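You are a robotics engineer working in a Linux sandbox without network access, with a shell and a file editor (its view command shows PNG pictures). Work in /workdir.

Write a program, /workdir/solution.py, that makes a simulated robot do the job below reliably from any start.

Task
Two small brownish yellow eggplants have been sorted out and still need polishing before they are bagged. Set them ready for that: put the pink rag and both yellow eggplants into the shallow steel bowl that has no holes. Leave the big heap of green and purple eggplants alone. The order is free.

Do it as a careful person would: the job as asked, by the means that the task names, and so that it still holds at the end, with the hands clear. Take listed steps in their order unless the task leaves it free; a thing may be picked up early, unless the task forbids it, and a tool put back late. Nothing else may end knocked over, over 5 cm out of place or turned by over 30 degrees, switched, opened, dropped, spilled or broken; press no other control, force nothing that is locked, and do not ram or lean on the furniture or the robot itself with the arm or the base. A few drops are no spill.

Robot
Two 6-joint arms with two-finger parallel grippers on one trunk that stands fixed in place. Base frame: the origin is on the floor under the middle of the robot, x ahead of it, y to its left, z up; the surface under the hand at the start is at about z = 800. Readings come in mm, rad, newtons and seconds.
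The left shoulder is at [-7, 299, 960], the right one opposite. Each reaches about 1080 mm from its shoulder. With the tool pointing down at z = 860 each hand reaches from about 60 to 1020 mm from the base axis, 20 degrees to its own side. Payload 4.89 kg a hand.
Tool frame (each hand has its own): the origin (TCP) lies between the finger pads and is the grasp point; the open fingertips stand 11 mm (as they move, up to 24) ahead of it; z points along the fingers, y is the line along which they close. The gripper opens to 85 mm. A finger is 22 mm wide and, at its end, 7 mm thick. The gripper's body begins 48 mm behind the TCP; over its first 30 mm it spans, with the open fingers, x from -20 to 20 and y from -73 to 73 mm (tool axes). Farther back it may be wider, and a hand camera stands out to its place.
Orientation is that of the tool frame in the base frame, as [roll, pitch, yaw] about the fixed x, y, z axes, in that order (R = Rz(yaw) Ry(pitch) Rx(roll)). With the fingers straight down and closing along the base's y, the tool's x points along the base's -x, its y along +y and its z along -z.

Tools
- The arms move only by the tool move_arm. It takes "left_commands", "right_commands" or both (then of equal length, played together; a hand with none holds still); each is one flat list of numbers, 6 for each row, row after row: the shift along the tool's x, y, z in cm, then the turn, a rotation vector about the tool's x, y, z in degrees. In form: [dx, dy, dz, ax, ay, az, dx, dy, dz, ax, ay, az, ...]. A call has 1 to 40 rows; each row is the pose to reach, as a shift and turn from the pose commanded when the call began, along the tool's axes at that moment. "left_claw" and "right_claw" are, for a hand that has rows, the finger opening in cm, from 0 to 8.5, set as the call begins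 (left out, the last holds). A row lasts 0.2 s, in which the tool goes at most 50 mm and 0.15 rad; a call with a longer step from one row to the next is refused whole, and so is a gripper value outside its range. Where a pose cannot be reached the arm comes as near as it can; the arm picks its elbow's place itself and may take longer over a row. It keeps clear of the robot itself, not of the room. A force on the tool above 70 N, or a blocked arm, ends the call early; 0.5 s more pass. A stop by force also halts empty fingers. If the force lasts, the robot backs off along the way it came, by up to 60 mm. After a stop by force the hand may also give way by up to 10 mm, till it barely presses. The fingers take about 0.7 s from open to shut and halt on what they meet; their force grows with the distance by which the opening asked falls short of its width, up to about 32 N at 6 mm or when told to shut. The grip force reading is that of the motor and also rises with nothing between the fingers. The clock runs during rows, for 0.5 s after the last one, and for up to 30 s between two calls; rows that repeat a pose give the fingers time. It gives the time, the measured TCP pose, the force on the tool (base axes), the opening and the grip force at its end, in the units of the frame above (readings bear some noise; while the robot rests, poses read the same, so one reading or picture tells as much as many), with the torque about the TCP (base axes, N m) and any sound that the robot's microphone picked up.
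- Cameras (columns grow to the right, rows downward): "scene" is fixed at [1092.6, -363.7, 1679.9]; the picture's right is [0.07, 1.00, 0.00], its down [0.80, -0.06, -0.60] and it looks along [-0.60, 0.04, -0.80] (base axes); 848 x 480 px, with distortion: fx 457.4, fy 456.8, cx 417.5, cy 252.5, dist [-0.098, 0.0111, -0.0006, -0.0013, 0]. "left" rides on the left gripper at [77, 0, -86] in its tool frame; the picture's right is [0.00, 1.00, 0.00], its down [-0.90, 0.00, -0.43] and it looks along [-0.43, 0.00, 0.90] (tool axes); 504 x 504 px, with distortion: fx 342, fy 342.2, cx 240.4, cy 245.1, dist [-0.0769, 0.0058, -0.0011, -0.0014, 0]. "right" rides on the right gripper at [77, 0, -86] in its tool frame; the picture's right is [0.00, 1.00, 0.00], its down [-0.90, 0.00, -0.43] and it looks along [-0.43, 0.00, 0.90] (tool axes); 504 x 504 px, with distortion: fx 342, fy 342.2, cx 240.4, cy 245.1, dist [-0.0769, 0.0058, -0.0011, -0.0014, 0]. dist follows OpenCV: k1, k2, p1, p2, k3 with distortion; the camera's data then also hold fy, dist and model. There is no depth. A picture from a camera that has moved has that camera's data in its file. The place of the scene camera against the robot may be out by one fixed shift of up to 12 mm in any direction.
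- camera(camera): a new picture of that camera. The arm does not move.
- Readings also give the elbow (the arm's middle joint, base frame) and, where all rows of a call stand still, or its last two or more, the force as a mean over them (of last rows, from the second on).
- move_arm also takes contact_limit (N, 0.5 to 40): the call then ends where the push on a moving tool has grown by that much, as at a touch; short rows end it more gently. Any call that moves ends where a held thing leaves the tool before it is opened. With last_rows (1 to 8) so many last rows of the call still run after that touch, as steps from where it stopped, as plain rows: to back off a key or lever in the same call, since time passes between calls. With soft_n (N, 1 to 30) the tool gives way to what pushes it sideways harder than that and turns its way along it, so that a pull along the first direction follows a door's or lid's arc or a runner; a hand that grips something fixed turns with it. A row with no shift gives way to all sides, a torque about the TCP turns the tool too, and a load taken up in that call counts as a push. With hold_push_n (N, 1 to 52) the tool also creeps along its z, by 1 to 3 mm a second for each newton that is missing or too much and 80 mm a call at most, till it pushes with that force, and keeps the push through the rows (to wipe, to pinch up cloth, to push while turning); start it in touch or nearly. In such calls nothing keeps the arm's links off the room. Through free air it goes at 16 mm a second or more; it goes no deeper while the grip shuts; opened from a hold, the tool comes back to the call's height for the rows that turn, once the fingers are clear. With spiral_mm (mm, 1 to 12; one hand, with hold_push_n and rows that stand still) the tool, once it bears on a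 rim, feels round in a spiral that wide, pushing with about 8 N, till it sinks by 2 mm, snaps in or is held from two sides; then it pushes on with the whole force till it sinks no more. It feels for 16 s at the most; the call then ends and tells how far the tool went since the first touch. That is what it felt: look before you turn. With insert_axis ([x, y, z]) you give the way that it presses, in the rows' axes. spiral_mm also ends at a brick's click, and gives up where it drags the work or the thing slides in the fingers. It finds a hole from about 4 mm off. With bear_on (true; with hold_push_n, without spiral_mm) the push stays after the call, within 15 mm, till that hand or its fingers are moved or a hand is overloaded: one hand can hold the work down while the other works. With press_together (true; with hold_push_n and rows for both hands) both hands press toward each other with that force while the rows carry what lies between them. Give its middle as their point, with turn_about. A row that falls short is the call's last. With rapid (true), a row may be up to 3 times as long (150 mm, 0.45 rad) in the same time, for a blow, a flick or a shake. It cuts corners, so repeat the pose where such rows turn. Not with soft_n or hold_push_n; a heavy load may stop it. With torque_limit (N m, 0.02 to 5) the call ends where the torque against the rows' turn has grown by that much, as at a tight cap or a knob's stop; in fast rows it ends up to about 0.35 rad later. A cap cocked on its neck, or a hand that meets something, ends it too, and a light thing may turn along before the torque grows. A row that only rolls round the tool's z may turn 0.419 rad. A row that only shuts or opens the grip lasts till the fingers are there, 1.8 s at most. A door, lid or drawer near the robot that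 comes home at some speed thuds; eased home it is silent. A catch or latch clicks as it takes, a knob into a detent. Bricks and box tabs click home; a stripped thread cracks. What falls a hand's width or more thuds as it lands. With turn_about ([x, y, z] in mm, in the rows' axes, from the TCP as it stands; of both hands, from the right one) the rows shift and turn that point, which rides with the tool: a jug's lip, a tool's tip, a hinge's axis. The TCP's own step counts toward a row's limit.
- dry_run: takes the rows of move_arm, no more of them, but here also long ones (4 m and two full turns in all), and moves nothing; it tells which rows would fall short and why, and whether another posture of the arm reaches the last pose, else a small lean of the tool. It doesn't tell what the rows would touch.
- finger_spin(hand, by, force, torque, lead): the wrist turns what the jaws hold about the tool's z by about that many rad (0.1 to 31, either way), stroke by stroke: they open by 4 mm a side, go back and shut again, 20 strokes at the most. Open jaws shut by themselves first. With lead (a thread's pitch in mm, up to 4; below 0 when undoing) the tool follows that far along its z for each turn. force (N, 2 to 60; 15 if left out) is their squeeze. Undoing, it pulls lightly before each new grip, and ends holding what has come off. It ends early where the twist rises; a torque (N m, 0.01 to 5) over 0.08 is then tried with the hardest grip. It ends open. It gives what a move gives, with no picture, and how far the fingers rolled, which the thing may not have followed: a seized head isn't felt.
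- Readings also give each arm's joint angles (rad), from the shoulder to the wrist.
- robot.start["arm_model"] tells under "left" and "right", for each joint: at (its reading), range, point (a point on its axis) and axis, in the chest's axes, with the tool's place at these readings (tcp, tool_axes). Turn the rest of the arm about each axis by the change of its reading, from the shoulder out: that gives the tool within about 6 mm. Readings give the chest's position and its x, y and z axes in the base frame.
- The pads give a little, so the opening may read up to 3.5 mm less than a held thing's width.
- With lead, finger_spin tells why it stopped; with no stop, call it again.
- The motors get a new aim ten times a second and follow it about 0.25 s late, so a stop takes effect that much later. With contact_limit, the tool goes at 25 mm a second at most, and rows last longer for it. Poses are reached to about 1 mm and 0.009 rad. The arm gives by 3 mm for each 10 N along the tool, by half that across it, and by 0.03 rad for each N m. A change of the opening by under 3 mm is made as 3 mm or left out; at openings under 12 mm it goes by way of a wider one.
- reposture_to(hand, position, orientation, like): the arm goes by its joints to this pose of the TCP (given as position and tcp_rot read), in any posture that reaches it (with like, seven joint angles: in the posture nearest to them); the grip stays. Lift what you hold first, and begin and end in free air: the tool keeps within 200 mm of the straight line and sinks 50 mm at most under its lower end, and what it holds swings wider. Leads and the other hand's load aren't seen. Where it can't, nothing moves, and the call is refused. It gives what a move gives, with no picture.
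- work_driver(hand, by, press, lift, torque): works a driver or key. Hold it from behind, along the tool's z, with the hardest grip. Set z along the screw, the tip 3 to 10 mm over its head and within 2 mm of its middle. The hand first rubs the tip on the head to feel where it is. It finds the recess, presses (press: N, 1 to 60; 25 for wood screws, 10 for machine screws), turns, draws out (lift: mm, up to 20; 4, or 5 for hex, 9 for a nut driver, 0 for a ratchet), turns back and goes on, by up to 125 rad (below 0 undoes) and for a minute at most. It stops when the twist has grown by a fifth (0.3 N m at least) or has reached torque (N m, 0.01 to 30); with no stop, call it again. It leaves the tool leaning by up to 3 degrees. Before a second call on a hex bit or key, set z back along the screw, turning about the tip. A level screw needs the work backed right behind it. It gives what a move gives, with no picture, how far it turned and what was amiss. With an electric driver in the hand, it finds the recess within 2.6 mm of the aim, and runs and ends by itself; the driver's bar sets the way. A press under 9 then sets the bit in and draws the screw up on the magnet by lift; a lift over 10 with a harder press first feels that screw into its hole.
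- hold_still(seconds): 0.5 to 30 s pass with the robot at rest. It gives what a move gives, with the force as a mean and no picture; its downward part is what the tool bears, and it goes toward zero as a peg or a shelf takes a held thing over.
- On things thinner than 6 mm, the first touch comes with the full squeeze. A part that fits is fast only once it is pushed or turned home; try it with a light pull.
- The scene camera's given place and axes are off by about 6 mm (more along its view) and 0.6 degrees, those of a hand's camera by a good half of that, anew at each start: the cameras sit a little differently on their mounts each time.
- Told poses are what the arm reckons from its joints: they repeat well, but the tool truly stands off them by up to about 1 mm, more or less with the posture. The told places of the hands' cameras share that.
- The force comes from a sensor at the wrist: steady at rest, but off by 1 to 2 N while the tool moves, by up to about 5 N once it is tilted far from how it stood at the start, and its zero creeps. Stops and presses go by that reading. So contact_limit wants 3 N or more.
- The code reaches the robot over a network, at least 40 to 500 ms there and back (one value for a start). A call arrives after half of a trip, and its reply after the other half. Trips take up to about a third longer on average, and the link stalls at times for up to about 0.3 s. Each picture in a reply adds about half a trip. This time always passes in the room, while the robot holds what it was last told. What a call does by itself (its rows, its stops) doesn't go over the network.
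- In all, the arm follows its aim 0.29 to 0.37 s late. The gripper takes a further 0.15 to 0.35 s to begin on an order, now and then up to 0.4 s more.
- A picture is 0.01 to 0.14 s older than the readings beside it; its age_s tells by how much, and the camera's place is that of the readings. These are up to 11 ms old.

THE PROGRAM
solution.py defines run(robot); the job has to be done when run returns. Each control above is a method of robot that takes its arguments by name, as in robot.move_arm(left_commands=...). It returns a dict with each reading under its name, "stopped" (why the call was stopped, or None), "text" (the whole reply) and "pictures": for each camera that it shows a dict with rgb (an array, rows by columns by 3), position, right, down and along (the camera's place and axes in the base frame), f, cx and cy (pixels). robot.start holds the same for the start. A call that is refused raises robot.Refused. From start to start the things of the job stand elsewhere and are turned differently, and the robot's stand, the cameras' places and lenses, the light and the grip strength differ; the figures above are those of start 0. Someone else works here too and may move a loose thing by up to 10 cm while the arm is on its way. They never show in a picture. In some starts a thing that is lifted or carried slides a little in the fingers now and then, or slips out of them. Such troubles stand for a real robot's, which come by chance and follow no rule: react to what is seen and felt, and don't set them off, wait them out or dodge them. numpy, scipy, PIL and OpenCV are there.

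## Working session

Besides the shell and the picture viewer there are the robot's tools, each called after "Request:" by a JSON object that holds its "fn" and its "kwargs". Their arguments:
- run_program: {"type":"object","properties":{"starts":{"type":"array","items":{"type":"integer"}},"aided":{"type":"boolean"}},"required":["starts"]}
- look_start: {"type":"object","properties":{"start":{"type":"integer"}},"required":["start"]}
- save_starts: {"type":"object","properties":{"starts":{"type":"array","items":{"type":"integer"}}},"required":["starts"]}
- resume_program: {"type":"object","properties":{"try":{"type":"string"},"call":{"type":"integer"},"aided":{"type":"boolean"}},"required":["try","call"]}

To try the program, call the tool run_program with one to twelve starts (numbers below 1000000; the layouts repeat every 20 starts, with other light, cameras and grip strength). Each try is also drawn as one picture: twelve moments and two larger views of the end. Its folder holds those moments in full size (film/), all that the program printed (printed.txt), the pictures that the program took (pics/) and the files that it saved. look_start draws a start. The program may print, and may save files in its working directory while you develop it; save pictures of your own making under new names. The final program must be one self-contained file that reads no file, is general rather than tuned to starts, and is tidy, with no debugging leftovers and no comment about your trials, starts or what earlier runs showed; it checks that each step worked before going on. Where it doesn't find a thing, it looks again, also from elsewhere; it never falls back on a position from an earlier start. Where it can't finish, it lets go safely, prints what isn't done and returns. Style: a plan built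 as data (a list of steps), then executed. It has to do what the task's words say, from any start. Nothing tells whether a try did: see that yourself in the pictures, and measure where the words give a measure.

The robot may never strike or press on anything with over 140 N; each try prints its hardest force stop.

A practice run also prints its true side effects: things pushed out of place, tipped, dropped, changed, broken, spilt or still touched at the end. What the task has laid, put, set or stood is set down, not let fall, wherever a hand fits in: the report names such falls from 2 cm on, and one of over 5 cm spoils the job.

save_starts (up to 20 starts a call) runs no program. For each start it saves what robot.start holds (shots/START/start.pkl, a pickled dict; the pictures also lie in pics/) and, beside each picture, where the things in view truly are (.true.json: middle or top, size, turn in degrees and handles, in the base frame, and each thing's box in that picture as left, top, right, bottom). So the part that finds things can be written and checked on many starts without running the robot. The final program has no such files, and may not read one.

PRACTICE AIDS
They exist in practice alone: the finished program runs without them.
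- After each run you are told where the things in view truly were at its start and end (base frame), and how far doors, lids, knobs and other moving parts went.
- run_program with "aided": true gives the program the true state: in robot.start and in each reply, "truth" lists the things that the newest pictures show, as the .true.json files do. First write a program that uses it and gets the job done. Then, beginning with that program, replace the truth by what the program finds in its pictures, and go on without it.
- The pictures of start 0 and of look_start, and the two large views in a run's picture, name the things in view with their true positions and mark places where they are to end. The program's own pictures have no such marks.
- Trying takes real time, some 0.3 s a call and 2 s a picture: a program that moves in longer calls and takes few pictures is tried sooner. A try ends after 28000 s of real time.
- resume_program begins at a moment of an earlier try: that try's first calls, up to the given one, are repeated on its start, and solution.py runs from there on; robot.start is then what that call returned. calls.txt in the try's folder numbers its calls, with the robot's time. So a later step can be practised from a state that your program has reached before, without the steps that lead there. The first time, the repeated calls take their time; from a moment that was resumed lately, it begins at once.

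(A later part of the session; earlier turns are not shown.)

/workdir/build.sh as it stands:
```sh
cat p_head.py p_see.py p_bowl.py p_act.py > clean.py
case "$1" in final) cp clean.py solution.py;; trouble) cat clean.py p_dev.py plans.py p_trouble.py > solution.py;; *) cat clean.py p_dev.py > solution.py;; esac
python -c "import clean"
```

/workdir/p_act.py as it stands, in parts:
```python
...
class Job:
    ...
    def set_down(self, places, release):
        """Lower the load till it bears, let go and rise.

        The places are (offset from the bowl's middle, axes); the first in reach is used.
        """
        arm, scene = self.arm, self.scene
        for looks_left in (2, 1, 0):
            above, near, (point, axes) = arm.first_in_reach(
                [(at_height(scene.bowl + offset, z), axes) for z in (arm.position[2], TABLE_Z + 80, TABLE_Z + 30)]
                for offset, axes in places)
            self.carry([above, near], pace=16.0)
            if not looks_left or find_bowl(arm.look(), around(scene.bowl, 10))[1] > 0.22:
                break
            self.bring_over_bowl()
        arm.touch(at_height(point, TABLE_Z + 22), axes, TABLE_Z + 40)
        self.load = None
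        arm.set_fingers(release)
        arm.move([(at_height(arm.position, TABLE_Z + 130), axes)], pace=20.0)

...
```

Request:
{"fn": "run_program", "kwargs": {"starts": [77008,7784,22,3,7,21], "aided": true}}

```text
start 77008: the program ran to its end; ended at 162 s after 114 calls; force stops 0; side effects: none; picture: runs/012_start77008/film.png
truly, at the start (base frame, mm): pink rag middle [915.0, -529.0, 809.0], its own corners [[848.0, -494.0, 801.0], [853.0, -587.0, 801.0], [998.0, -554.0, 801.0], [986.0, -461.0, 801.0]], 46% lying open; scale bowl middle [419.0, -267.0, 822.0], turned 1.0 degrees; eggplant middle [482.0, -78.0, 859.0], turned -90.0 degrees; eggplant middle [438.0, -484.0, 827.0], turned -147.0 degrees; sponge middle [480.0, -80.0, 816.0]
truly, at the end (base frame, mm): pink rag middle [424.0, -328.0, 814.0], its own corners [[382.0, -266.0, 805.0], [376.0, -364.0, 808.0], [459.0, -338.0, 805.0], [477.0, -285.0, 806.0]], 35% lying open; scale bowl middle [421.0, -315.0, 822.0], turned -1.0 degrees; eggplant middle [452.0, -268.0, 821.0], turned -1.0 degrees; eggplant middle [394.0, -318.0, 832.0], turned -117.0 degrees; sponge middle [480.0, -80.0, 816.0]
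{('set_down_egg', 1): ('shift', 0, 100)}
Done: the rag and both eggplants are in the bowl.

start 7784: the program ran to its end; ended at 180 s after 121 calls; force stops 0; side effects: none; picture: runs/012_start7784/film.png
truly, at the start (base frame, mm): pink rag middle [915.0, -479.0, 809.0], its own corners [[848.0, -443.0, 801.0], [853.0, -537.0, 801.0], [998.0, -504.0, 801.0], [986.0, -411.0, 801.0]], 46% lying open; scale bowl middle [437.0, -364.0, 822.0], turned 104.0 degrees; eggplant middle [482.0, -28.0, 859.0], turned -90.0 degrees; eggplant middle [584.0, -578.0, 827.0], turned -1.0 degrees; sponge middle [480.0, -30.0, 816.0]
truly, at the end (base frame, mm): pink rag middle [443.0, -355.0, 814.0], its own corners [[456.0, -345.0, 805.0], [392.0, -360.0, 805.0], [494.0, -368.0, 805.0], [503.0, -311.0, 828.0]], 30% lying open; scale bowl middle [437.0, -364.0, 822.0], turned 104.0 degrees; eggplant middle [472.0, -316.0, 822.0], turned -119.0 degrees; eggplant middle [411.0, -407.0, 816.0], turned -4.0 degrees; sponge middle [480.0, -30.0, 816.0]
{('set_down_rag', 1): ('shift', 90, 0)}
Done: the rag and both eggplants are in the bowl.

start 22: the program ran to its end; ended at 174 s after 127 calls; force stops 0; side effects: none; picture: runs/012_start22/film.png
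truly, at the start (base frame, mm): pink rag middle [865.0, -479.0, 809.0], its own corners [[798.0, -444.0, 801.0], [803.0, -537.0, 801.0], [948.0, -504.0, 801.0], [936.0, -411.0, 801.0]], 46% lying open; scale bowl middle [469.0, -376.0, 822.0], turned -57.0 degrees; eggplant middle [432.0, -28.0, 859.0], turned -90.0 degrees; eggplant middle [304.0, -537.0, 827.0], turned 96.0 degrees; sponge middle [430.0, -30.0, 816.0]; weathered board middle [748.0, -577.0, 808.0], turned -95.0 degrees; dotted cloth middle [531.0, -853.0, 837.0], its own corners [[396.0, -722.0, 801.0], [410.0, -967.0, 801.0], [658.0, -987.0, 801.0], [658.0, -710.0, 801.0]], 55% lying open
truly, at the end (base frame, mm): pink rag middle [472.0, -395.0, 818.0], its own corners [[439.0, -395.0, 810.0], [432.0, -429.0, 809.0], [472.0, -401.0, 805.0], [509.0, -367.0, 805.0]], 25% lying open; scale bowl middle [469.0, -376.0, 822.0], turned -57.0 degrees; eggplant middle [459.0, -353.0, 831.0], turned -95.0 degrees; eggplant middle [405.0, -385.0, 825.0], turned 99.0 degrees; weathered board middle [748.0, -577.0, 808.0], turned -95.0 degrees; sponge middle [430.0, -30.0, 816.0]
{('set_down_rag', 1): ('shift', -60, 50), ('set_down_egg', 1): ('shift', 65, 0)}
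Done: the rag and both eggplants are in the bowl.

start 3: the program ran to its end; ended at 151 s after 125 calls; force stops 0; side effects: none; picture: runs/012_start3/film.png
truly, at the start (base frame, mm): pink rag middle [865.0, -429.0, 809.0], its own corners [[798.0, -394.0, 801.0], [803.0, -487.0, 801.0], [948.0, -454.0, 801.0], [936.0, -361.0, 801.0]], 46% lying open; scale bowl middle [510.0, -143.0, 822.0], turned -180.0 degrees; eggplant middle [432.0, 22.0, 859.0], turned -90.0 degrees; eggplant middle [241.0, -385.0, 827.0], turned 34.0 degrees; sponge middle [430.0, 20.0, 816.0]; dotted cloth middle [531.0, -803.0, 837.0], its own corners [[396.0, -672.0, 801.0], [410.0, -917.0, 801.0], [658.0, -937.0, 801.0], [658.0, -660.0, 801.0]], 55% lying open; clear bag middle [810.0, 100.0, 860.0], its own corners [[705.0, 192.0, 854.0], [668.0, 94.0, 858.0], [919.0, 11.0, 864.0], [948.0, 117.0, 861.0]], 95% lying open; weathered board middle [748.0, -527.0, 808.0], turned -95.0 degrees; clear bag middle [808.0, 139.0, 854.0], its own corners [[663.0, 160.0, 856.0], [692.0, 51.0, 857.0], [951.0, 118.0, 854.0], [922.0, 222.0, 838.0]], 99% lying open
truly, at the end (base frame, mm): pink rag middle [530.0, -96.0, 815.0], its own corners [[510.0, -69.0, 805.0], [500.0, -107.0, 805.0], [537.0, -145.0, 805.0], [519.0, -61.0, 812.0]], 32% lying open; scale bowl middle [522.0, -118.0, 822.0], turned 168.0 degrees; eggplant middle [540.0, -141.0, 831.0], turned -98.0 degrees; eggplant middle [484.0, -107.0, 829.0], turned 28.0 degrees; sponge middle [430.0, 20.0, 816.0]; clear bag middle [810.0, 100.0, 860.0], its own corners [[705.0, 192.0, 854.0], [668.0, 94.0, 858.0], [919.0, 11.0, 864.0], [948.0, 117.0, 861.0]], 95% lying open; clear bag middle [851.0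, 51.0, 858.0], its own corners [[720.0, 114.0, 856.0], [714.0, 3.0, 856.0], [977.0, -5.0, 876.0], [984.0, 91.0, 858.0]], 97% lying open; welded bag block middle [825.0, 84.0, 842.0], turned -89.0 degrees; cardboard box middle [816.0, 103.0, 868.0], turned -90.0 degrees; welded bag block middle [821.0, 82.0, 818.0], turned -90.0 degrees; clear bag middle [808.0, 139.0, 854.0], its own corners [[663.0, 160.0, 856.0], [692.0, 51.0, 857.0], [951.0, 118.0, 854.0], [922.0, 222.0, 838.0]], 99% lying open; clear bag middle [870.0, 102.0, 857.0], its own corners [[740.0, 37.0, 861.0], [825.0, -32.0, 862.0], [993.0, 166.0, 868.0], [913.0, 222.0, 859.0]], 96% lying open; clear bag middle [878.0, 113.0, 872.0], its own corners [[757.0, 166.0, 862.0], [751.0, 57.0, 860.0], [995.0, 73.0, 871.0], [991.0, 173.0, 867.0]], 87% lying open; clear bag middle [889.0, 92.0, 864.0], its own corners [[749.0, 89.0, 865.0], [792.0, -10.0, 865.0], [999.0, 101.0, 893.0], [981.0, 193.0, 860.0]], 89% lying open
truly, parts that move: right low cupboard door turns from 0 (shut) to 108 (open) degrees: 0 at the start, 0 to 0 on the way, 0 at the end
{('set_down_egg', 1): ('shift', -70, -50)}
Done: the rag and both eggplants are in the bowl.

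start 7: the program ran to its end; ended at 135 s after 108 calls; force stops 0; side effects: none; picture: runs/012_start7/film.png
truly, at the start (base frame, mm): pink rag middle [865.0, -479.0, 809.0], its own corners [[798.0, -444.0, 801.0], [803.0, -537.0, 801.0], [948.0, -504.0, 801.0], [936.0, -411.0, 801.0]], 46% lying open; scale bowl middle [543.0, -197.0, 822.0], turned 4.0 degrees; eggplant middle [432.0, -28.0, 859.0], turned -90.0 degrees; eggplant middle [344.0, -235.0, 827.0], turned 68.0 degrees; sponge middle [430.0, -30.0, 816.0]
truly, at the end (base frame, mm): pink rag middle [544.0, -223.0, 816.0], its own corners [[489.0, -210.0, 805.0], [510.0, -253.0, 805.0], [579.0, -272.0, 824.0], [579.0, -155.0, 807.0]], 31% lying open; scale bowl middle [543.0, -197.0, 822.0], turned 4.0 degrees; eggplant middle [540.0, -214.0, 834.0], turned -94.0 degrees; eggplant middle [509.0, -191.0, 832.0], turned 59.0 degrees; sponge middle [430.0, -30.0, 816.0]; clear bag middle [810.0, 50.0, 860.0], its own corners [[705.0, 142.0, 854.0], [668.0, 44.0, 858.0], [919.0, -39.0, 864.0], [948.0, 67.0, 861.0]], 95% lying open; clear bag middle [851.0, 1.0, 858.0], its own corners [[720.0, 64.0, 856.0], [714.0, -47.0, 856.0], [976.0, -55.0, 876.0], [984.0, 41.0, 858.0]], 97% lying open; welded bag block middle [825.0, 34.0, 842.0], turned -89.0 degrees; cardboard box middle [816.0, 53.0, 868.0], turned -90.0 degrees; welded bag block middle [821.0, 32.0, 818.0], turned -90.0 degrees; clear bag middle [808.0, 89.0, 854.0], its own corners [[663.0, 110.0, 856.0], [692.0, 1.0, 857.0], [951.0, 68.0, 854.0], [922.0, 172.0, 838.0]], 99% lying open; eggplant middle [884.0, -331.0, 818.0], turned -106.0 degrees; clear bag middle [870.0, 52.0, 857.0], its own corners [[740.0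, -13.0, 861.0], [825.0, -82.0, 862.0], [993.0, 116.0, 868.0], [913.0, 172.0, 859.0]], 96% lying open; clear bag middle [889.0, 42.0, 864.0], its own corners [[749.0, 39.0, 865.0], [792.0, -60.0, 865.0], [999.0, 51.0, 893.0], [981.0, 143.0, 860.0]], 89% lying open; clear bag middle [878.0, 63.0, 872.0], its own corners [[757.0, 116.0, 862.0], [751.0, 7.0, 860.0], [995.0, 23.0, 871.0], [991.0, 123.0, 867.0]], 87% lying open; started bag middle [937.0, -257.0, 813.0], its own corners [[1048.0, -172.0, 819.0], [953.0, -119.0, 842.0], [841.0, -346.0, 822.0], [924.0, -388.0, 808.0]], 88% lying open
{}
Done: the rag and both eggplants are in the bowl.

start 21: the program ran to its end; ended at 149 s after 108 calls; force stops 0; side effects: none; picture: runs/012_start21/film.png
truly, at the start (base frame, mm): pink rag middle [865.0, -429.0, 809.0], its own corners [[798.0, -394.0, 801.0], [803.0, -487.0, 801.0], [948.0, -454.0, 801.0], [936.0, -361.0, 801.0]], 46% lying open; scale bowl middle [324.0, -256.0, 822.0], turned 115.0 degrees; eggplant middle [432.0, 22.0, 859.0], turned -90.0 degrees; eggplant middle [374.0, -527.0, 827.0], turned -142.0 degrees; sponge middle [430.0, 20.0, 816.0]; clear bag middle [810.0, 100.0, 860.0], its own corners [[705.0, 192.0, 854.0], [668.0, 94.0, 858.0], [919.0, 11.0, 864.0], [948.0, 117.0, 861.0]], 95% lying open
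truly, at the end (base frame, mm): pink rag middle [316.0, -264.0, 814.0], its own corners [[271.0, -252.0, 806.0], [276.0, -298.0, 805.0], [393.0, -247.0, 810.0], [357.0, -238.0, 810.0]], 29% lying open; scale bowl middle [324.0, -256.0, 822.0], turned 115.0 degrees; eggplant middle [384.0, -275.0, 826.0], turned -112.0 degrees; eggplant middle [297.0, -260.0, 832.0], turned -134.0 degrees; sponge middle [430.0, 20.0, 816.0]
{}
Done: the rag and both eggplants are in the bowl.
```

```bash
cd /workdir && for d in runs/012_start*; do echo -n "$d: "; awk '/^(lay|set) it/{on=1; printf "| "} /contact_limit/{on=0} on&&/EMULATED/{printf "SHIFT "} on&&/\* bowl/{printf "%s ", $NF}' $d/log.txt; echo; done
```

```text
runs/012_start21: | 0.34 | 0.38 | 0.26 
runs/012_start22: | SHIFT 0.1 0.39 0.41 0.38 | 0.39 | 0.34 
runs/012_start3: | 0.4 | 0.4 | 0.26 
runs/012_start7: | 0.36 | 0.35 | 0.36 
runs/012_start77008: | 0.54 | 0.54 | 0.35 
runs/012_start7784: | SHIFT 0.12 0.51 0.71 0.55 | 0.52 | 0.34 
```

```bash
cd /workdir && for s in 77008 3; do grep -B7 -A4 "EMULATED shift" runs/012_start$s/log.txt | cut -c1-130; echo; done
```

```text
  pic 8 [('pin', [420, -270, 843]), ('sca', [419, -267, 822]), ('egg', [482, -78, 859]), ('egg', [438, -484, 827])]
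  * bowl [416.0, -268.0, 843.0] 0.54
    55.4 [418.5, -267.9, 832.4] F [-0.2, -1.1, 2.9] w 2.1 42.0 {'contact_limit': 4} stopped in row 17 (right hand): the force on t
    58.6 [418.2, -267.9, 832.5] F [-0.1, -0.5, -0.1] w 50.4 0.2 {'right_claw': 5.0} 
    59.8 [417.7, -267.8, 862.2] F [-0.2, -1.2, -0.9] w 50.4 0.0 {} 
    61.7 [417.6, -367.7, 862.9] F [-0.6, 0.3, -0.9] w 50.4 0.1 {} 
    63.2 [418.6, -368.2, 835.4] F [-0.3, -1.0, 8.3] w 51.5 1.0 {} 
  EMULATED shift [  0. 100.   0.]
    65.2 [418.3, -368.2, 927.3] F [0.4, -0.2, 0.2] w 50.4 0.0 {} 
    67.1 [427.9, -367.7, 1014.7] F [0.2, -0.7, -0.2] w 85.1 0.1 {'right_claw': 8.5} 
  pic 9 [('pin', [424, -325, 817]), ('sca', [421, -315, 822]), ('egg', [482, -78, 859]), ('egg', [438, -484, 827])]
  * bowl [418.0, -216.0, 843.0] 0.83

  pic 8 [('pin', [510, -145, 837]), ('sca', [510, -143, 822]), ('egg', [432, 22, 859]), ('egg', [241, -385, 827])]
  * bowl [510.0, -140.0, 843.0] 0.4
    51.2 [506.8, -146.2, 832.5] F [0.2, -0.1, 2.8] w 1.9 35.1 {'contact_limit': 4} stopped in row 17 (right hand): the force on th
    54.0 [505.8, -145.8, 832.4] F [0.4, 0.0, 0.1] w 50.5 0.0 {'right_claw': 5.0} 
    55.2 [506.1, -145.9, 862.4] F [0.2, -0.1, -0.8] w 50.8 0.0 {} 
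    57.0 [576.1, -95.9, 862.3] F [-0.7, -0.6, 0.2] w 50.8 0.1 {} 
    58.4 [576.5, -96.1, 834.1] F [0.1, -0.6, 5.5] w 50.8 1.1 {} 
  EMULATED shift [-70. -50.   0.]
    60.4 [576.4, -95.6, 927.8] F [0.1, 0.1, -0.1] w 50.8 0.1 {} 
    62.1 [586.1, -96.2, 1015.3] F [-0.3, -0.2, -0.9] w 85.3 0.0 {'right_claw': 8.5} 
  pic 9 [('pin', [533, -106, 818]), ('sca', [522, -118, 822]), ('egg', [432, 22, 859]), ('egg', [241, -385, 827])]
  * bowl [450.0, -170.0, 843.0] 0.53
```

```bash
cd /workdir && sed -i 's/around(scene.bowl, 10))\[1\] > 0.22/around(scene.bowl, 10))[1] > 0.2/' p_act.py && cat > plans.py <<'EOF'
PLANS = {
 419: {('set_down_egg', 3): ('shift', 0, 100)},  # 8
 437: {('set_down_egg', 3): ('shift', -70, -50)},  # 4
 582: {('set_down_egg', 7): ('shift', 90, 20)},  # 18
}
EOF
sh build.sh trouble
```

```text
(no output)
```

Request:
{"fn": "run_program", "kwargs": {"starts": [77008,7784,38], "aided": true}}

```text
start 77008: the program ran to its end; ended at 166 s after 121 calls; force stops 0; side effects: none; picture: runs/013_start77008/film.png
truly, at the start (base frame, mm): pink rag middle [915.0, -529.0, 809.0], its own corners [[848.0, -494.0, 801.0], [853.0, -587.0, 801.0], [998.0, -554.0, 801.0], [986.0, -461.0, 801.0]], 46% lying open; scale bowl middle [419.0, -267.0, 822.0], turned 1.0 degrees; eggplant middle [482.0, -78.0, 859.0], turned -90.0 degrees; eggplant middle [438.0, -484.0, 827.0], turned -147.0 degrees; sponge middle [480.0, -80.0, 816.0]
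truly, at the end (base frame, mm): pink rag middle [421.0, -260.0, 815.0], its own corners [[375.0, -229.0, 805.0], [378.0, -288.0, 805.0], [473.0, -324.0, 815.0], [454.0, -213.0, 805.0]], 31% lying open; scale bowl middle [419.0, -267.0, 822.0], turned 1.0 degrees; eggplant middle [459.0, -278.0, 832.0], turned -89.0 degrees; eggplant middle [406.0, -313.0, 818.0], turned -175.0 degrees; sponge middle [480.0, -80.0, 816.0]
{('set_down_egg', 3): ('shift', 0, 100)}
Done: the rag and both eggplants are in the bowl.

start 7784: the program ran to its end; ended at 184 s after 124 calls; force stops 0; side effects: none; picture: runs/013_start7784/film.png
truly, at the start (base frame, mm): pink rag middle [915.0, -479.0, 809.0], its own corners [[848.0, -443.0, 801.0], [853.0, -537.0, 801.0], [998.0, -504.0, 801.0], [986.0, -411.0, 801.0]], 46% lying open; scale bowl middle [437.0, -364.0, 822.0], turned 104.0 degrees; eggplant middle [482.0, -28.0, 859.0], turned -90.0 degrees; eggplant middle [584.0, -578.0, 827.0], turned -1.0 degrees; sponge middle [480.0, -30.0, 816.0]
truly, at the end (base frame, mm): pink rag middle [438.0, -350.0, 815.0], its own corners [[393.0, -314.0, 805.0], [386.0, -358.0, 806.0], [502.0, -373.0, 808.0], [461.0, -311.0, 827.0]], 34% lying open; scale bowl middle [437.0, -364.0, 822.0], turned 104.0 degrees; eggplant middle [477.0, -341.0, 831.0], turned -74.0 degrees; eggplant middle [416.0, -409.0, 820.0], turned -5.0 degrees; sponge middle [480.0, -30.0, 816.0]
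{('set_down_egg', 3): ('shift', -70, -50)}
Done: the rag and both eggplants are in the bowl.

start 38: the program ran to its end; ended at 163 s after 124 calls; force stops 0; side effects: none; picture: runs/013_start38/film.png
truly, at the start (base frame, mm): pink rag middle [915.0, -429.0, 809.0], its own corners [[848.0, -393.0, 801.0], [853.0, -487.0, 801.0], [998.0, -454.0, 801.0], [986.0, -361.0, 801.0]], 46% lying open; scale bowl middle [582.0, -416.0, 822.0], turned 101.0 degrees; eggplant middle [482.0, 22.0, 859.0], turned -90.0 degrees; eggplant middle [312.0, -299.0, 827.0], turned -129.0 degrees; sponge middle [480.0, 20.0, 816.0]
truly, at the end (base frame, mm): pink rag middle [580.0, -416.0, 812.0], its own corners [[553.0, -358.0, 805.0], [517.0, -456.0, 815.0], [642.0, -438.0, 805.0], [599.0, -383.0, 806.0]], 39% lying open; scale bowl middle [582.0, -416.0, 822.0], turned 101.0 degrees; eggplant middle [581.0, -456.0, 826.0], turned -53.0 degrees; eggplant middle [553.0, -411.0, 832.0], turned -118.0 degrees; weathered board middle [798.0, -527.0, 808.0], turned -95.0 degrees; eggplant middle [934.0, -281.0, 818.0], turned -106.0 degrees; dotted cloth middle [581.0, -802.0, 837.0], its own corners [[446.0, -672.0, 801.0], [461.0, -917.0, 801.0], [708.0, -937.0, 801.0], [708.0, -660.0, 801.0]], 55% lying open; eggplant middle [964.0, -530.0, 819.0], turned 11.0 degrees; knotted bag middle [862.0, -693.0, 822.0], turned -91.0 degrees; knotted bag middle [801.0, -773.0, 838.0], turned -99.0 degrees
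truly, parts that move: right low cupboard door turns from 0 (shut) to 108 (open) degrees: 0 at the start, 0 to 0 on the way, 0 at the end
{('set_down_egg', 7): ('shift', 90, 20)}
Done: the rag and both eggplants are in the bowl.
```

```bash
cd /workdir && for d in runs/013_start*; do echo -n "$d: "; awk '/^(lay|set) it/{on=1; printf "| "} /contact_limit/{on=0} on&&/EMULATED/{printf "SHIFT "} on&&/\* bowl/{printf "%s ", $NF}' $d/log.txt; echo; done; sh build.sh final; awk 'length>120' solution.py; python -m pyflakes solution.py 2>&1 | head; wc -l solution.py; sed -n '1,45p' solution.py; sed -n '/^class Job/,$p' solution.py
```

```text
runs/013_start38: | 0.51 | 0.55 | SHIFT 0.09 0.31 0.57 0.64 0.37 
runs/013_start77008: | 0.54 | SHIFT 0.16 0.33 0.57 0.5 | 0.41 
runs/013_start7784: | 0.57 | SHIFT 0.15 0.3 0.48 0.71 0.52 | 0.38 
python3.13: No module named pyflakes
863 solution.py
"""Put the pink rag and both brownish yellow eggplants into the shallow steel bowl.

The right hand surveys the counter, a plan is drawn up for whatever is not yet in the bowl,
and its steps are run in turn. Each step checks its own result; after a setback, and after
the last step, the counter is surveyed anew. Lengths are in mm, angles in rad.
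"""
from contextlib import suppress
from dataclasses import dataclass, field
from functools import cached_property

import cv2
import numpy as np
from scipy.spatial.transform import Rotation

TABLE_Z = 800.0
COUNTER = (150.0, 1150.0, -900.0, 330.0)   # x and y range within the right arm's sight and reach
ARM_BASE = np.array([60.0, -420.0])
EGG_COUNT = 2
EGG_R = 16.0
BOWL_R = 96.0
RIM_Z = TABLE_Z + 43.0
CERTAIN, DOUBTFUL = 0.82, 0.6              # scores of an eggplant's sighting
HEAP_MARGIN = 140.0                        # fruit this near to the heap belongs to it

EGG_OPEN, EGG_GRIP, EGG_RELEASE = 66.0, 27.0, 46.0   # finger openings; a tighter grip bruises
EGG_AHEAD = 11.0                           # a held eggplant's middle lies this far ahead of the TCP
RAG_OPEN, RAG_RELEASE = 60.0, 50.0
RAG_THINNEST = 0.7                         # fingers that shut further than this are empty
TRAVEL_Z = TABLE_Z + 190.0                 # the empty hand clears everything on the counter
PARKED_LEFT = (350.0, 480.0, 1200.0)
VIEWPOINTS = ((470, -150, 1200, 0.25), (470, -520, 1200, 0.25), (720, -450, 1150, 0.0))   # x, y, z, lean
MORE_VIEWPOINTS = ((620, -680, 1150, 0.25), (390, -680, 1150, 0.35), (380, -330, 1150, 0.35),
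                   (380, 100, 1150, 0.35), (640, -20, 1150, 0.25), (680, -300, 1120, 0.35))
MAX_ROUNDS = 12


class Setback(Exception):
    """A step did not have its effect; the counter has to be looked over again."""


class OutOfReach(Setback):
    """The arm can follow none of the ways offered, and has not moved."""


# ---------------------------------------------------------------- geometry
class Job:
    """The steps of the job, and what is known while they run."""

    def __init__(self, robot):
        self.arm, self.spare_arm = Arm(robot, "right"), Arm(robot, "left")
        self.locator = Locator()
        self.scene = Scene()
        self.heap = np.zeros((0, 3))
        self.load = None          # "rag", "eggplant" or None
        self.hang = 0.0           # how far the load reaches below the TCP
        self.rag_layings = 0
        self.eggs_set = 0
        self.misses = []          # places where a closer look showed no yellow eggplant
        self.ever_seen = []       # places of eggplants that the rag may have come to cover
        self.under_rag = []       # eggplants that the rag was laid on, as offsets from the bowl

    # Looking

    def is_loose(self, seen):
        """Whether a sighting lies outside the bowl and away from the heap."""
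        bowl = self.scene.bowl
        return not (bowl is not None and in_bowl(seen.view, seen.centre, bowl, -6)
                    or (apart(self.heap, seen.centre) < HEAP_MARGIN).any())

    def loose_eggplants(self, sightings, least):
        """Places of the loose eggplants among some sightings, the most certain first."""
        places = []
        for seen in sorted(sightings, key=lambda e: -e.score):
            if (seen.score > least and self.is_loose(seen)
                    and all(apart(seen.centre, place) > 55 for place in places)
                    and sum(apart(seen.centre, place) < 55 for place in self.misses) < 2):
                places.append(seen.centre)
        return places

    def survey(self):
        """Look the counter over, from more places as long as something is missing."""
        scene = self.scene = Scene()
        bowls, rags, eggs = [], [], []
        for number, (x, y, z, lean) in enumerate(VIEWPOINTS + MORE_VIEWPOINTS, 1):
            route = self.arm.route((x, y, z), upright(0.0, lean))
            if self.arm.reaches(route):
                self.arm.move(route, opening=85.0)
                view = self.arm.look()
                bowls.append(find_bowl(view))
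                rags.append(find_rag(view))
                eggs += find_eggplants(view, least=DOUBTFUL)
                self.heap = np.vstack([self.heap, find_heap(view)])
            if number >= len(VIEWPOINTS) and self.sum_up(bowls, rags, eggs):
                return
        if not (scene.rag or scene.outside):
            scene.outside = self.loose_eggplants(eggs, DOUBTFUL)[:EGG_COUNT - len(scene.inside)]

    def sum_up(self, bowls, rags, eggs):
        """Fill in the scene from the views so far; returns whether everything is accounted for."""
        scene = self.scene
        if scene.bowl is None:
            centre, share = max(bowls, key=lambda bowl: bowl[1], default=(None, 0.0))
            if share < 0.45:
                return False
            self.inspect_bowl(centre)
        if not scene.rag_in_bowl:
            scene.rag = max(filter(None, rags), key=lambda rag: len(rag.points), default=None)
        wanted = EGG_COUNT - min(len(scene.inside), self.eggs_set)
        scene.outside = self.loose_eggplants(eggs, CERTAIN)[:wanted]
        self.ever_seen += scene.outside
        return bool(scene.rag or scene.rag_in_bowl) and len(scene.outside) == wanted

    def inspect_bowl(self, guess):
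        """Look into the bowl from above and note where it stands and what lies in it."""
        for _ in range(3):
            spot = at_height(guess + [10.0, 0.0, 0.0], TABLE_Z + 215)
            self.arm.move(self.arm.first_in_reach(self.arm.route(spot, axes) for axes in stances(spot)),
                          opening=85.0)
            view = self.arm.look(strict=True)
            bowl, share = find_bowl(view, around(guess, 140))
            if share > 0.45 and apart(bowl, guess) < 25:
                break
            guess = bowl
        else:
            raise Setback("the bowl is not where it seemed to be")
        scene, area = self.scene, around(bowl, 200)
        scene.bowl = bowl
        visible = [view.slide(seen.centre, TABLE_Z + 22) for seen in find_eggplants(view, area, 0.52)
                   if in_bowl(view, seen.centre, bowl, -6)]
        hidden = [bowl + offset for offset in self.under_rag
                  if all(apart(bowl + offset, egg) > 1.5 * EGG_R for egg in visible)]
        scene.inside = (visible + hidden)[:EGG_COUNT]
        rag = find_rag(view, area)
        wanted = 0.98 if self.rag_layings < 3 and not scene.inside else 0.85
        scene.rag_in_bowl = rag is not None and in_bowl(view, rag.points, bowl, 2).mean() > wanted

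    # Steps

    def park_spare_arm(self):
        self.spare_arm.move(self.spare_arm.route(PARKED_LEFT, upright(0.0)))

    def take_rag(self, rag):
        arm, fingers = self.arm, finger_points(RAG_OPEN)
        for _ in range(3):
            spot = at_height(rag.centre, TABLE_Z + 200)
            arm.move(arm.first_in_reach(arm.route(spot, axes) for axes in stances(spot)), opening=RAG_OPEN)
            rag = find_rag(arm.look(), around(spot, 240))
            if rag is None:
                raise Setback("the rag is not where it was seen")
            *route, (pinch, axes) = arm.first_in_reach(
                arm.route(point - 100 * axes[:, 2], axes, TABLE_Z + 150) + [(point, axes)]
                for point, axes in self.rag_pinches(rag, fingers))
            arm.move(route)
            closer = find_rag(arm.look(), around(spot, 240))
            if closer and apart(closer.centre, rag.centre) < 22:
                break
            rag = closer or rag
        else:
            raise Setback("the rag does not stay in one place")
        arm.move([(pinch - 42 * axes[:, 2], axes)], pace=30.0)
        arm.touch(pinch + 14 * axes[:, 2], axes, TABLE_Z + 30)
        arm.set_fingers(0.0, hold_push_n=5)
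        arm.move([(arm.position - 12 * axes[:, 2], axes)], pace=4.0, opening=0.0)
        if not RAG_THINNEST < arm.opening < 22.0:
            raise Setback("the fingers did not catch the rag")
        self.load, self.hang = "rag", float(apart(rag.points, pinch).max()) + 5

    def rag_pinches(self, rag, fingers):
        """Poses that pinch the rag across and near its middle, clear of the bowl's wall and of fruit."""
        fruit = self.ever_seen + self.scene.inside + list(self.heap[apart(self.heap, rag.centre) < 110][::4])
        options, centre, yaw = [], rag.centre, rag.yaw
        for point, inset in zip(rag.points[::13], rag.inset[::13]):
            point = at_height(point, TABLE_Z + 22)
            for twist in (0.0, 0.8, -0.8):
                axes = upright(half_turn(yaw + twist, outward(point)))
                cost = (apart(point, centre) + 3 * max(0.0, 18 - inset) + 25 * abs(twist)
                        + 8 * crowding(point, axes, fingers, self.scene.bowl, fruit))
                options.append((cost, (point, half_turn(yaw + twist, outward(point)))))
        return [(point, upright(yaw, lean)) for point, yaw in cheapest(options, 6)
                for lean in (0.0, -0.2, 0.2, -0.4, 0.4)]

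    def take_eggplant(self, centre):
        for _ in range(3):
            grasp = self.reach_round_eggplant(centre)
            if grasp:
                break
        else:
            raise Setback("the eggplant does not stay in one place")
        arm = self.arm
        arm.move([grasp], pace=3.0, opening=EGG_RELEASE)
        arm.set_fingers(EGG_GRIP)
        self.load, self.hang = "eggplant", EGG_AHEAD + EGG_R
        self.scene.outside = [other for other in self.scene.outside if other is not centre]
        if not self.holds():
            raise Setback("the fingers did not close on the eggplant")

    def sight(self, near, reach, least=0.5):
        """The loose eggplant nearest to a point in a new picture, or None."""
        view = self.arm.look()
        seen = [(apart(view.slide(e.centre, near[2]), near), e)
                for e in find_eggplants(view, around(near, reach + 30), least) if self.is_loose(e)]
        return next(iter(cheapest([pair for pair in seen if pair[0] < reach])), None)

    def hover(self, centre, ahead, yaws, height):
        """Hold the hand so that the eggplant lies `ahead` of it, in tool axes."""
        self.arm.move(self.arm.first_in_reach(
            self.arm.route(centre - axes @ ahead, axes, height)
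            for tried in zip(*(stances(centre, yaw) for yaw in yaws)) for axes in tried), opening=EGG_OPEN)

    def find_again(self, guess):
        """A close sighting of the eggplant that was seen near a point, from a second side if need be."""
        for yaws, least in (((0.0, outward(guess)), 0.7), ((-1.0, 1.0), DOUBTFUL)):
            with suppress(OutOfReach):
                self.hover(guess, np.array([35.0, 0.0, 175.0]), yaws, TRAVEL_Z)
                seen = self.sight(guess, 150, least)
                if seen:
                    return seen
        self.misses.append(guess)
        raise Setback("no yellow eggplant lies in reach where one was seen")

    def reach_round_eggplant(self, guess):
        """Sight an eggplant from several sides and bring the open fingers down round it.

        Returns the pose in which to close them, or None if it moved meanwhile.
        """
        arm = self.arm
        sightings = [self.find_again(guess)]
        centre = sightings[0].centre
        for ahead, yaws in (((-10.0, 0.0, 115.0), (1.2, -1.2)), ((70.0, 0.0, 115.0), (0.0, outward(centre)))):
            self.hover(centre, np.array(ahead), yaws, 0.0)
            sightings.append(self.sight(centre, 40))
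            centre = self.locator.locate(sightings) if all(sightings) else None
            if centre is None:
                return None
        *route, (_, axes) = arm.first_in_reach(
            [(centre - (EGG_AHEAD + back) * axes[:, 2], axes) for back in (100, 60, 0)]
            for axes in self.egg_grasps(centre, sightings[-1].view))
        arm.move(route)
        sightings.append(self.sight(centre, 30))
        centre = self.locator.locate(sightings) if all(sightings) else None
        if centre is None:
            return None
        grasp = centre - EGG_AHEAD * axes[:, 2]
        arm.move([(grasp - 32 * axes[:, 2], axes)], pace=20.0)
        if arm.touch(grasp, axes, grasp[2] + 6):
            if arm.position[2] > grasp[2] + 14:
                return None
            arm.move([(arm.position - 6 * axes[:, 2], axes)])
        sightings.append(self.sight(centre, 25, 0.4))
        centre = self.locator.locate(sightings, learn=True) if all(sightings) else None
        if centre is None:
            return None
        return at_height(centre - EGG_AHEAD * axes[:, 2], arm.position[2]), axes

    def egg_grasps(self, centre, view):
        """Tool axes for taking an eggplant, those that leave the fingers most room first."""
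        fingers = finger_points(EGG_OPEN)
        tips = fingers[fingers[:, 2] > 0]
        fruit = [other for other in self.scene.outside if apart(other, centre) > 60]
        on_table = centre[2] < TABLE_Z + EGG_R + 13
        options = []
        for yaw in outward(centre) + np.radians(np.arange(-90, 91, 15)):
            for lean in (0.0, 0.25, -0.25, 0.45, -0.45):
                axes = upright(yaw, lean)
                position = centre - EGG_AHEAD * axes[:, 2]
                footprint = (position + tips @ axes.T) * [1, 1, 0] + [0, 0, centre[2]]
                clutter = np.nan_to_num(view.sample(view.clutter, footprint)).mean() if on_table else 0.0
                cost = crowding(position, axes, fingers, self.scene.bowl, fruit) + 20 * clutter
                options.append((cost + 1.5 * abs(yaw) + 8 * abs(lean), axes))
        return cheapest(options, len(options))

    def holds(self):
        if self.load == "rag":
            return self.arm.opening > RAG_THINNEST
        return self.load == "eggplant" and EGG_GRIP + 1.2 < self.arm.opening < 2 * EGG_R + 6

    def check_load(self):
        if not self.holds():
            raise Setback(f"the {self.load} is no longer between the fingers")

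    def carry(self, poses, pace=28.0):
        """Move with the load and make sure that it is still there."""
        self.arm.move(poses, pace)
        self.check_load()

    def bring_over_bowl(self):
        """Lift the load, carry it over the bowl and make sure that the bowl is under it."""
        arm, scene = self.arm, self.scene
        start, axes = arm.position, arm.axes
        tops = [RIM_Z] + [egg[2] + 42 for egg in scene.inside + scene.outside
                          if segment_distance(egg, start, scene.bowl) < 70]
        height = max(max(tops) + 14 + self.hang, start[2] + 25)
        self.carry([(start + axes[:, 2] * (height - start[2]) / axes[2, 2], axes)], pace=16.0)
        for _ in range(4):
            spot = at_height(scene.bowl - [25.0 if self.load == "eggplant" else 0.0, 0.0, 0.0], height)
            self.carry(arm.first_in_reach(arm.route(spot, axes, height) for axes in stances(spot)))
            bowl, share = find_bowl(arm.look(), around(scene.bowl, 140))
            if share < 0.33:
                height += 50
                continue
            shift, scene.bowl = bowl - scene.bowl, bowl
            scene.inside = [egg + shift for egg in scene.inside]
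            if np.linalg.norm(shift) < 15:
                return
        raise Setback("the bowl is not to be seen under the hand")

    def set_down(self, places, release):
        """Lower the load till it bears, let go and rise.

        The places are (offset from the bowl's middle, axes); the first in reach is used.
        """
        arm, scene = self.arm, self.scene
        for looks_left in (2, 1, 0):
            above, near, (point, axes) = arm.first_in_reach(
                [(at_height(scene.bowl + offset, z), axes) for z in (arm.position[2], TABLE_Z + 80, TABLE_Z + 30)]
                for offset, axes in places)
            self.carry([above, near], pace=16.0)
            if not looks_left or find_bowl(arm.look(), around(scene.bowl, 10))[1] > 0.2:
                break
            self.bring_over_bowl()
        arm.touch(at_height(point, TABLE_Z + 22), axes, TABLE_Z + 40)
        self.load = None
        arm.set_fingers(release)
        arm.move([(at_height(arm.position, TABLE_Z + 130), axes)], pace=20.0)

    def lay_rag(self):
        scene = self.scene
        self.set_down([(np.zeros(3), axes) for axes in stances(scene.bowl)], RAG_RELEASE)
        self.rag_layings += 1
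        self.under_rag = [egg - scene.bowl for egg in scene.inside]
        self.inspect_bowl(scene.bowl)
        if not scene.rag_in_bowl:
            raise Setback("the rag does not lie wholly in the bowl")

    def set_eggplant(self):
        scene, fingers, options = self.scene, finger_points(EGG_RELEASE), []
        for radius in (14.0, 26.0, 38.0):
            for bearing in np.radians(np.arange(0, 360, 20)):
                point = at_height(scene.bowl[:2] + radius * heading(bearing), TABLE_Z + 32)
                squeeze = sum(max(0.0, 52 - apart(point, egg)) for egg in scene.inside)
                for yaw in (0.0, 0.5, -0.5, 1.0, -1.0):
                    cost = (squeeze + crowding(point, upright(yaw), fingers, scene.bowl, scene.inside)
                            + 0.2 * abs(radius - 26) + 6 * abs(yaw) + 0.04 * apart(point, self.arm.position))
                    options.append((cost, (point, yaw)))
        best = cheapest(options, 4)
        before = len(scene.inside)
        self.set_down([(point - scene.bowl, stances(point, yaw)[k]) for k in range(3) for point, yaw in best],
                      EGG_RELEASE)
        self.eggs_set += 1
        self.inspect_bowl(scene.bowl)
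        if len(scene.inside) <= before < EGG_COUNT:
            raise Setback("the eggplant is not to be seen in the bowl")

    def let_go(self):
        """Set down whatever is still held right where the hand is, open the fingers and rise clear."""
        arm = self.arm
        if self.load:
            arm.set_fingers(None)
        if self.holds():
            arm.touch(at_height(arm.position, TABLE_Z + 20), arm.axes, TABLE_Z + 40)
        self.load = None
        if arm.opening < EGG_RELEASE:
            arm.set_fingers(RAG_RELEASE)
        if arm.position[2] < TRAVEL_Z:
            back = arm.position - arm.axes[:, 2] * min(TRAVEL_Z - arm.position[2], 80.0)
            arm.send(arm.path([(back, arm.axes), (at_height(back, TRAVEL_Z), arm.axes)], 25.0))


def make_plan(job):
    """The steps that are left, as (description, action, arguments).

    The rag goes in first, as a bed for the eggplants; of these the lower one is taken first,
    because its known height on the counter helps to calibrate the camera.
    """
    scene, plan = job.scene, []
    if scene.bowl is None:
        return plan
    if scene.rag:
        plan += [("take the rag", job.take_rag, (scene.rag,)),
                 ("bring it over the bowl", job.bring_over_bowl, ()),
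                 ("lay it in the bowl", job.lay_rag, ())]
    for centre in sorted(scene.outside, key=lambda egg: egg[2]):
        plan += [("take a yellow eggplant", job.take_eggplant, (centre,)),
                 ("bring it over the bowl", job.bring_over_bowl, ()),
                 ("set it in the bowl", job.set_eggplant, ())]
    return plan


def undone(scene):
    """What the scene shows to be still missing from the job."""
    if scene.bowl is None:
        return ["the steel bowl was not found, so nothing is known to be in it"]
    missing = [] if scene.rag_in_bowl else ["the pink rag is not in the bowl"]
    count = max(EGG_COUNT - len(scene.inside), len(scene.outside))
    return missing + ([f"{count} yellow eggplant(s) not seen in the bowl"] if count else [])


def execute(job, plan):
    """Run the steps in turn and return whether all worked; a setback ends them with the hand free."""
    for description, action, arguments in plan:
        print(description)
        try:
            action(*arguments)
        except Setback as setback:
            print(f"  setback: {setback}")
            with suppress(Setback):
                job.let_go()
            return False
    return True


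def run(robot):
    job = Job(robot)
    execute(job, [("park the left arm", job.park_spare_arm, ())])
    for rounds_left in range(MAX_ROUNDS, -1, -1):
        if execute(job, [("survey the counter", job.survey, ())]):
            plan = make_plan(job)
            if not plan or not rounds_left:
                break
            execute(job, plan)
    missing = undone(job.scene)
    print("Not done: " + "; ".join(missing) if missing else "Done: the rag and both eggplants are in the bowl.")
```

```bash
cd /workdir && sh build.sh final && wc -l solution.py && grep -n -i -E "truth|pickle|open\(|debug|trial" solution.py | head; ls runs | tail -5; cat fin.py
```

```text
863 solution.py
012_start77008
012_start7784
013_start38
013_start77008
013_start7784
import sys, glob, pickle, cv2, numpy as np
out=[]
for d in sorted(sum((glob.glob(g) for g in sys.argv[2:]), [])):
    fs=sorted(glob.glob(d+'/d*.pkl'))
    if fs: im=np.ascontiguousarray(pickle.load(open(fs[-1],'rb'))['pic']['rgb'])
    else:
        fs=sorted(glob.glob(d+'/pics/*right.png')); im=np.ascontiguousarray(cv2.imread(fs[-1])[...,::-1])
    im=im[10:330,80:400].copy()
    cv2.putText(im,d.split('_')[-1],(4,18),0,0.6,(255,0,0),2); out.append(im)
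while len(out)%4: out.append(np.zeros_like(out[0]))
cv2.imwrite(sys.argv[1],np.vstack([np.hstack(out[i:i+4]) for i in range(0,len(out),4)])[...,::-1])
```

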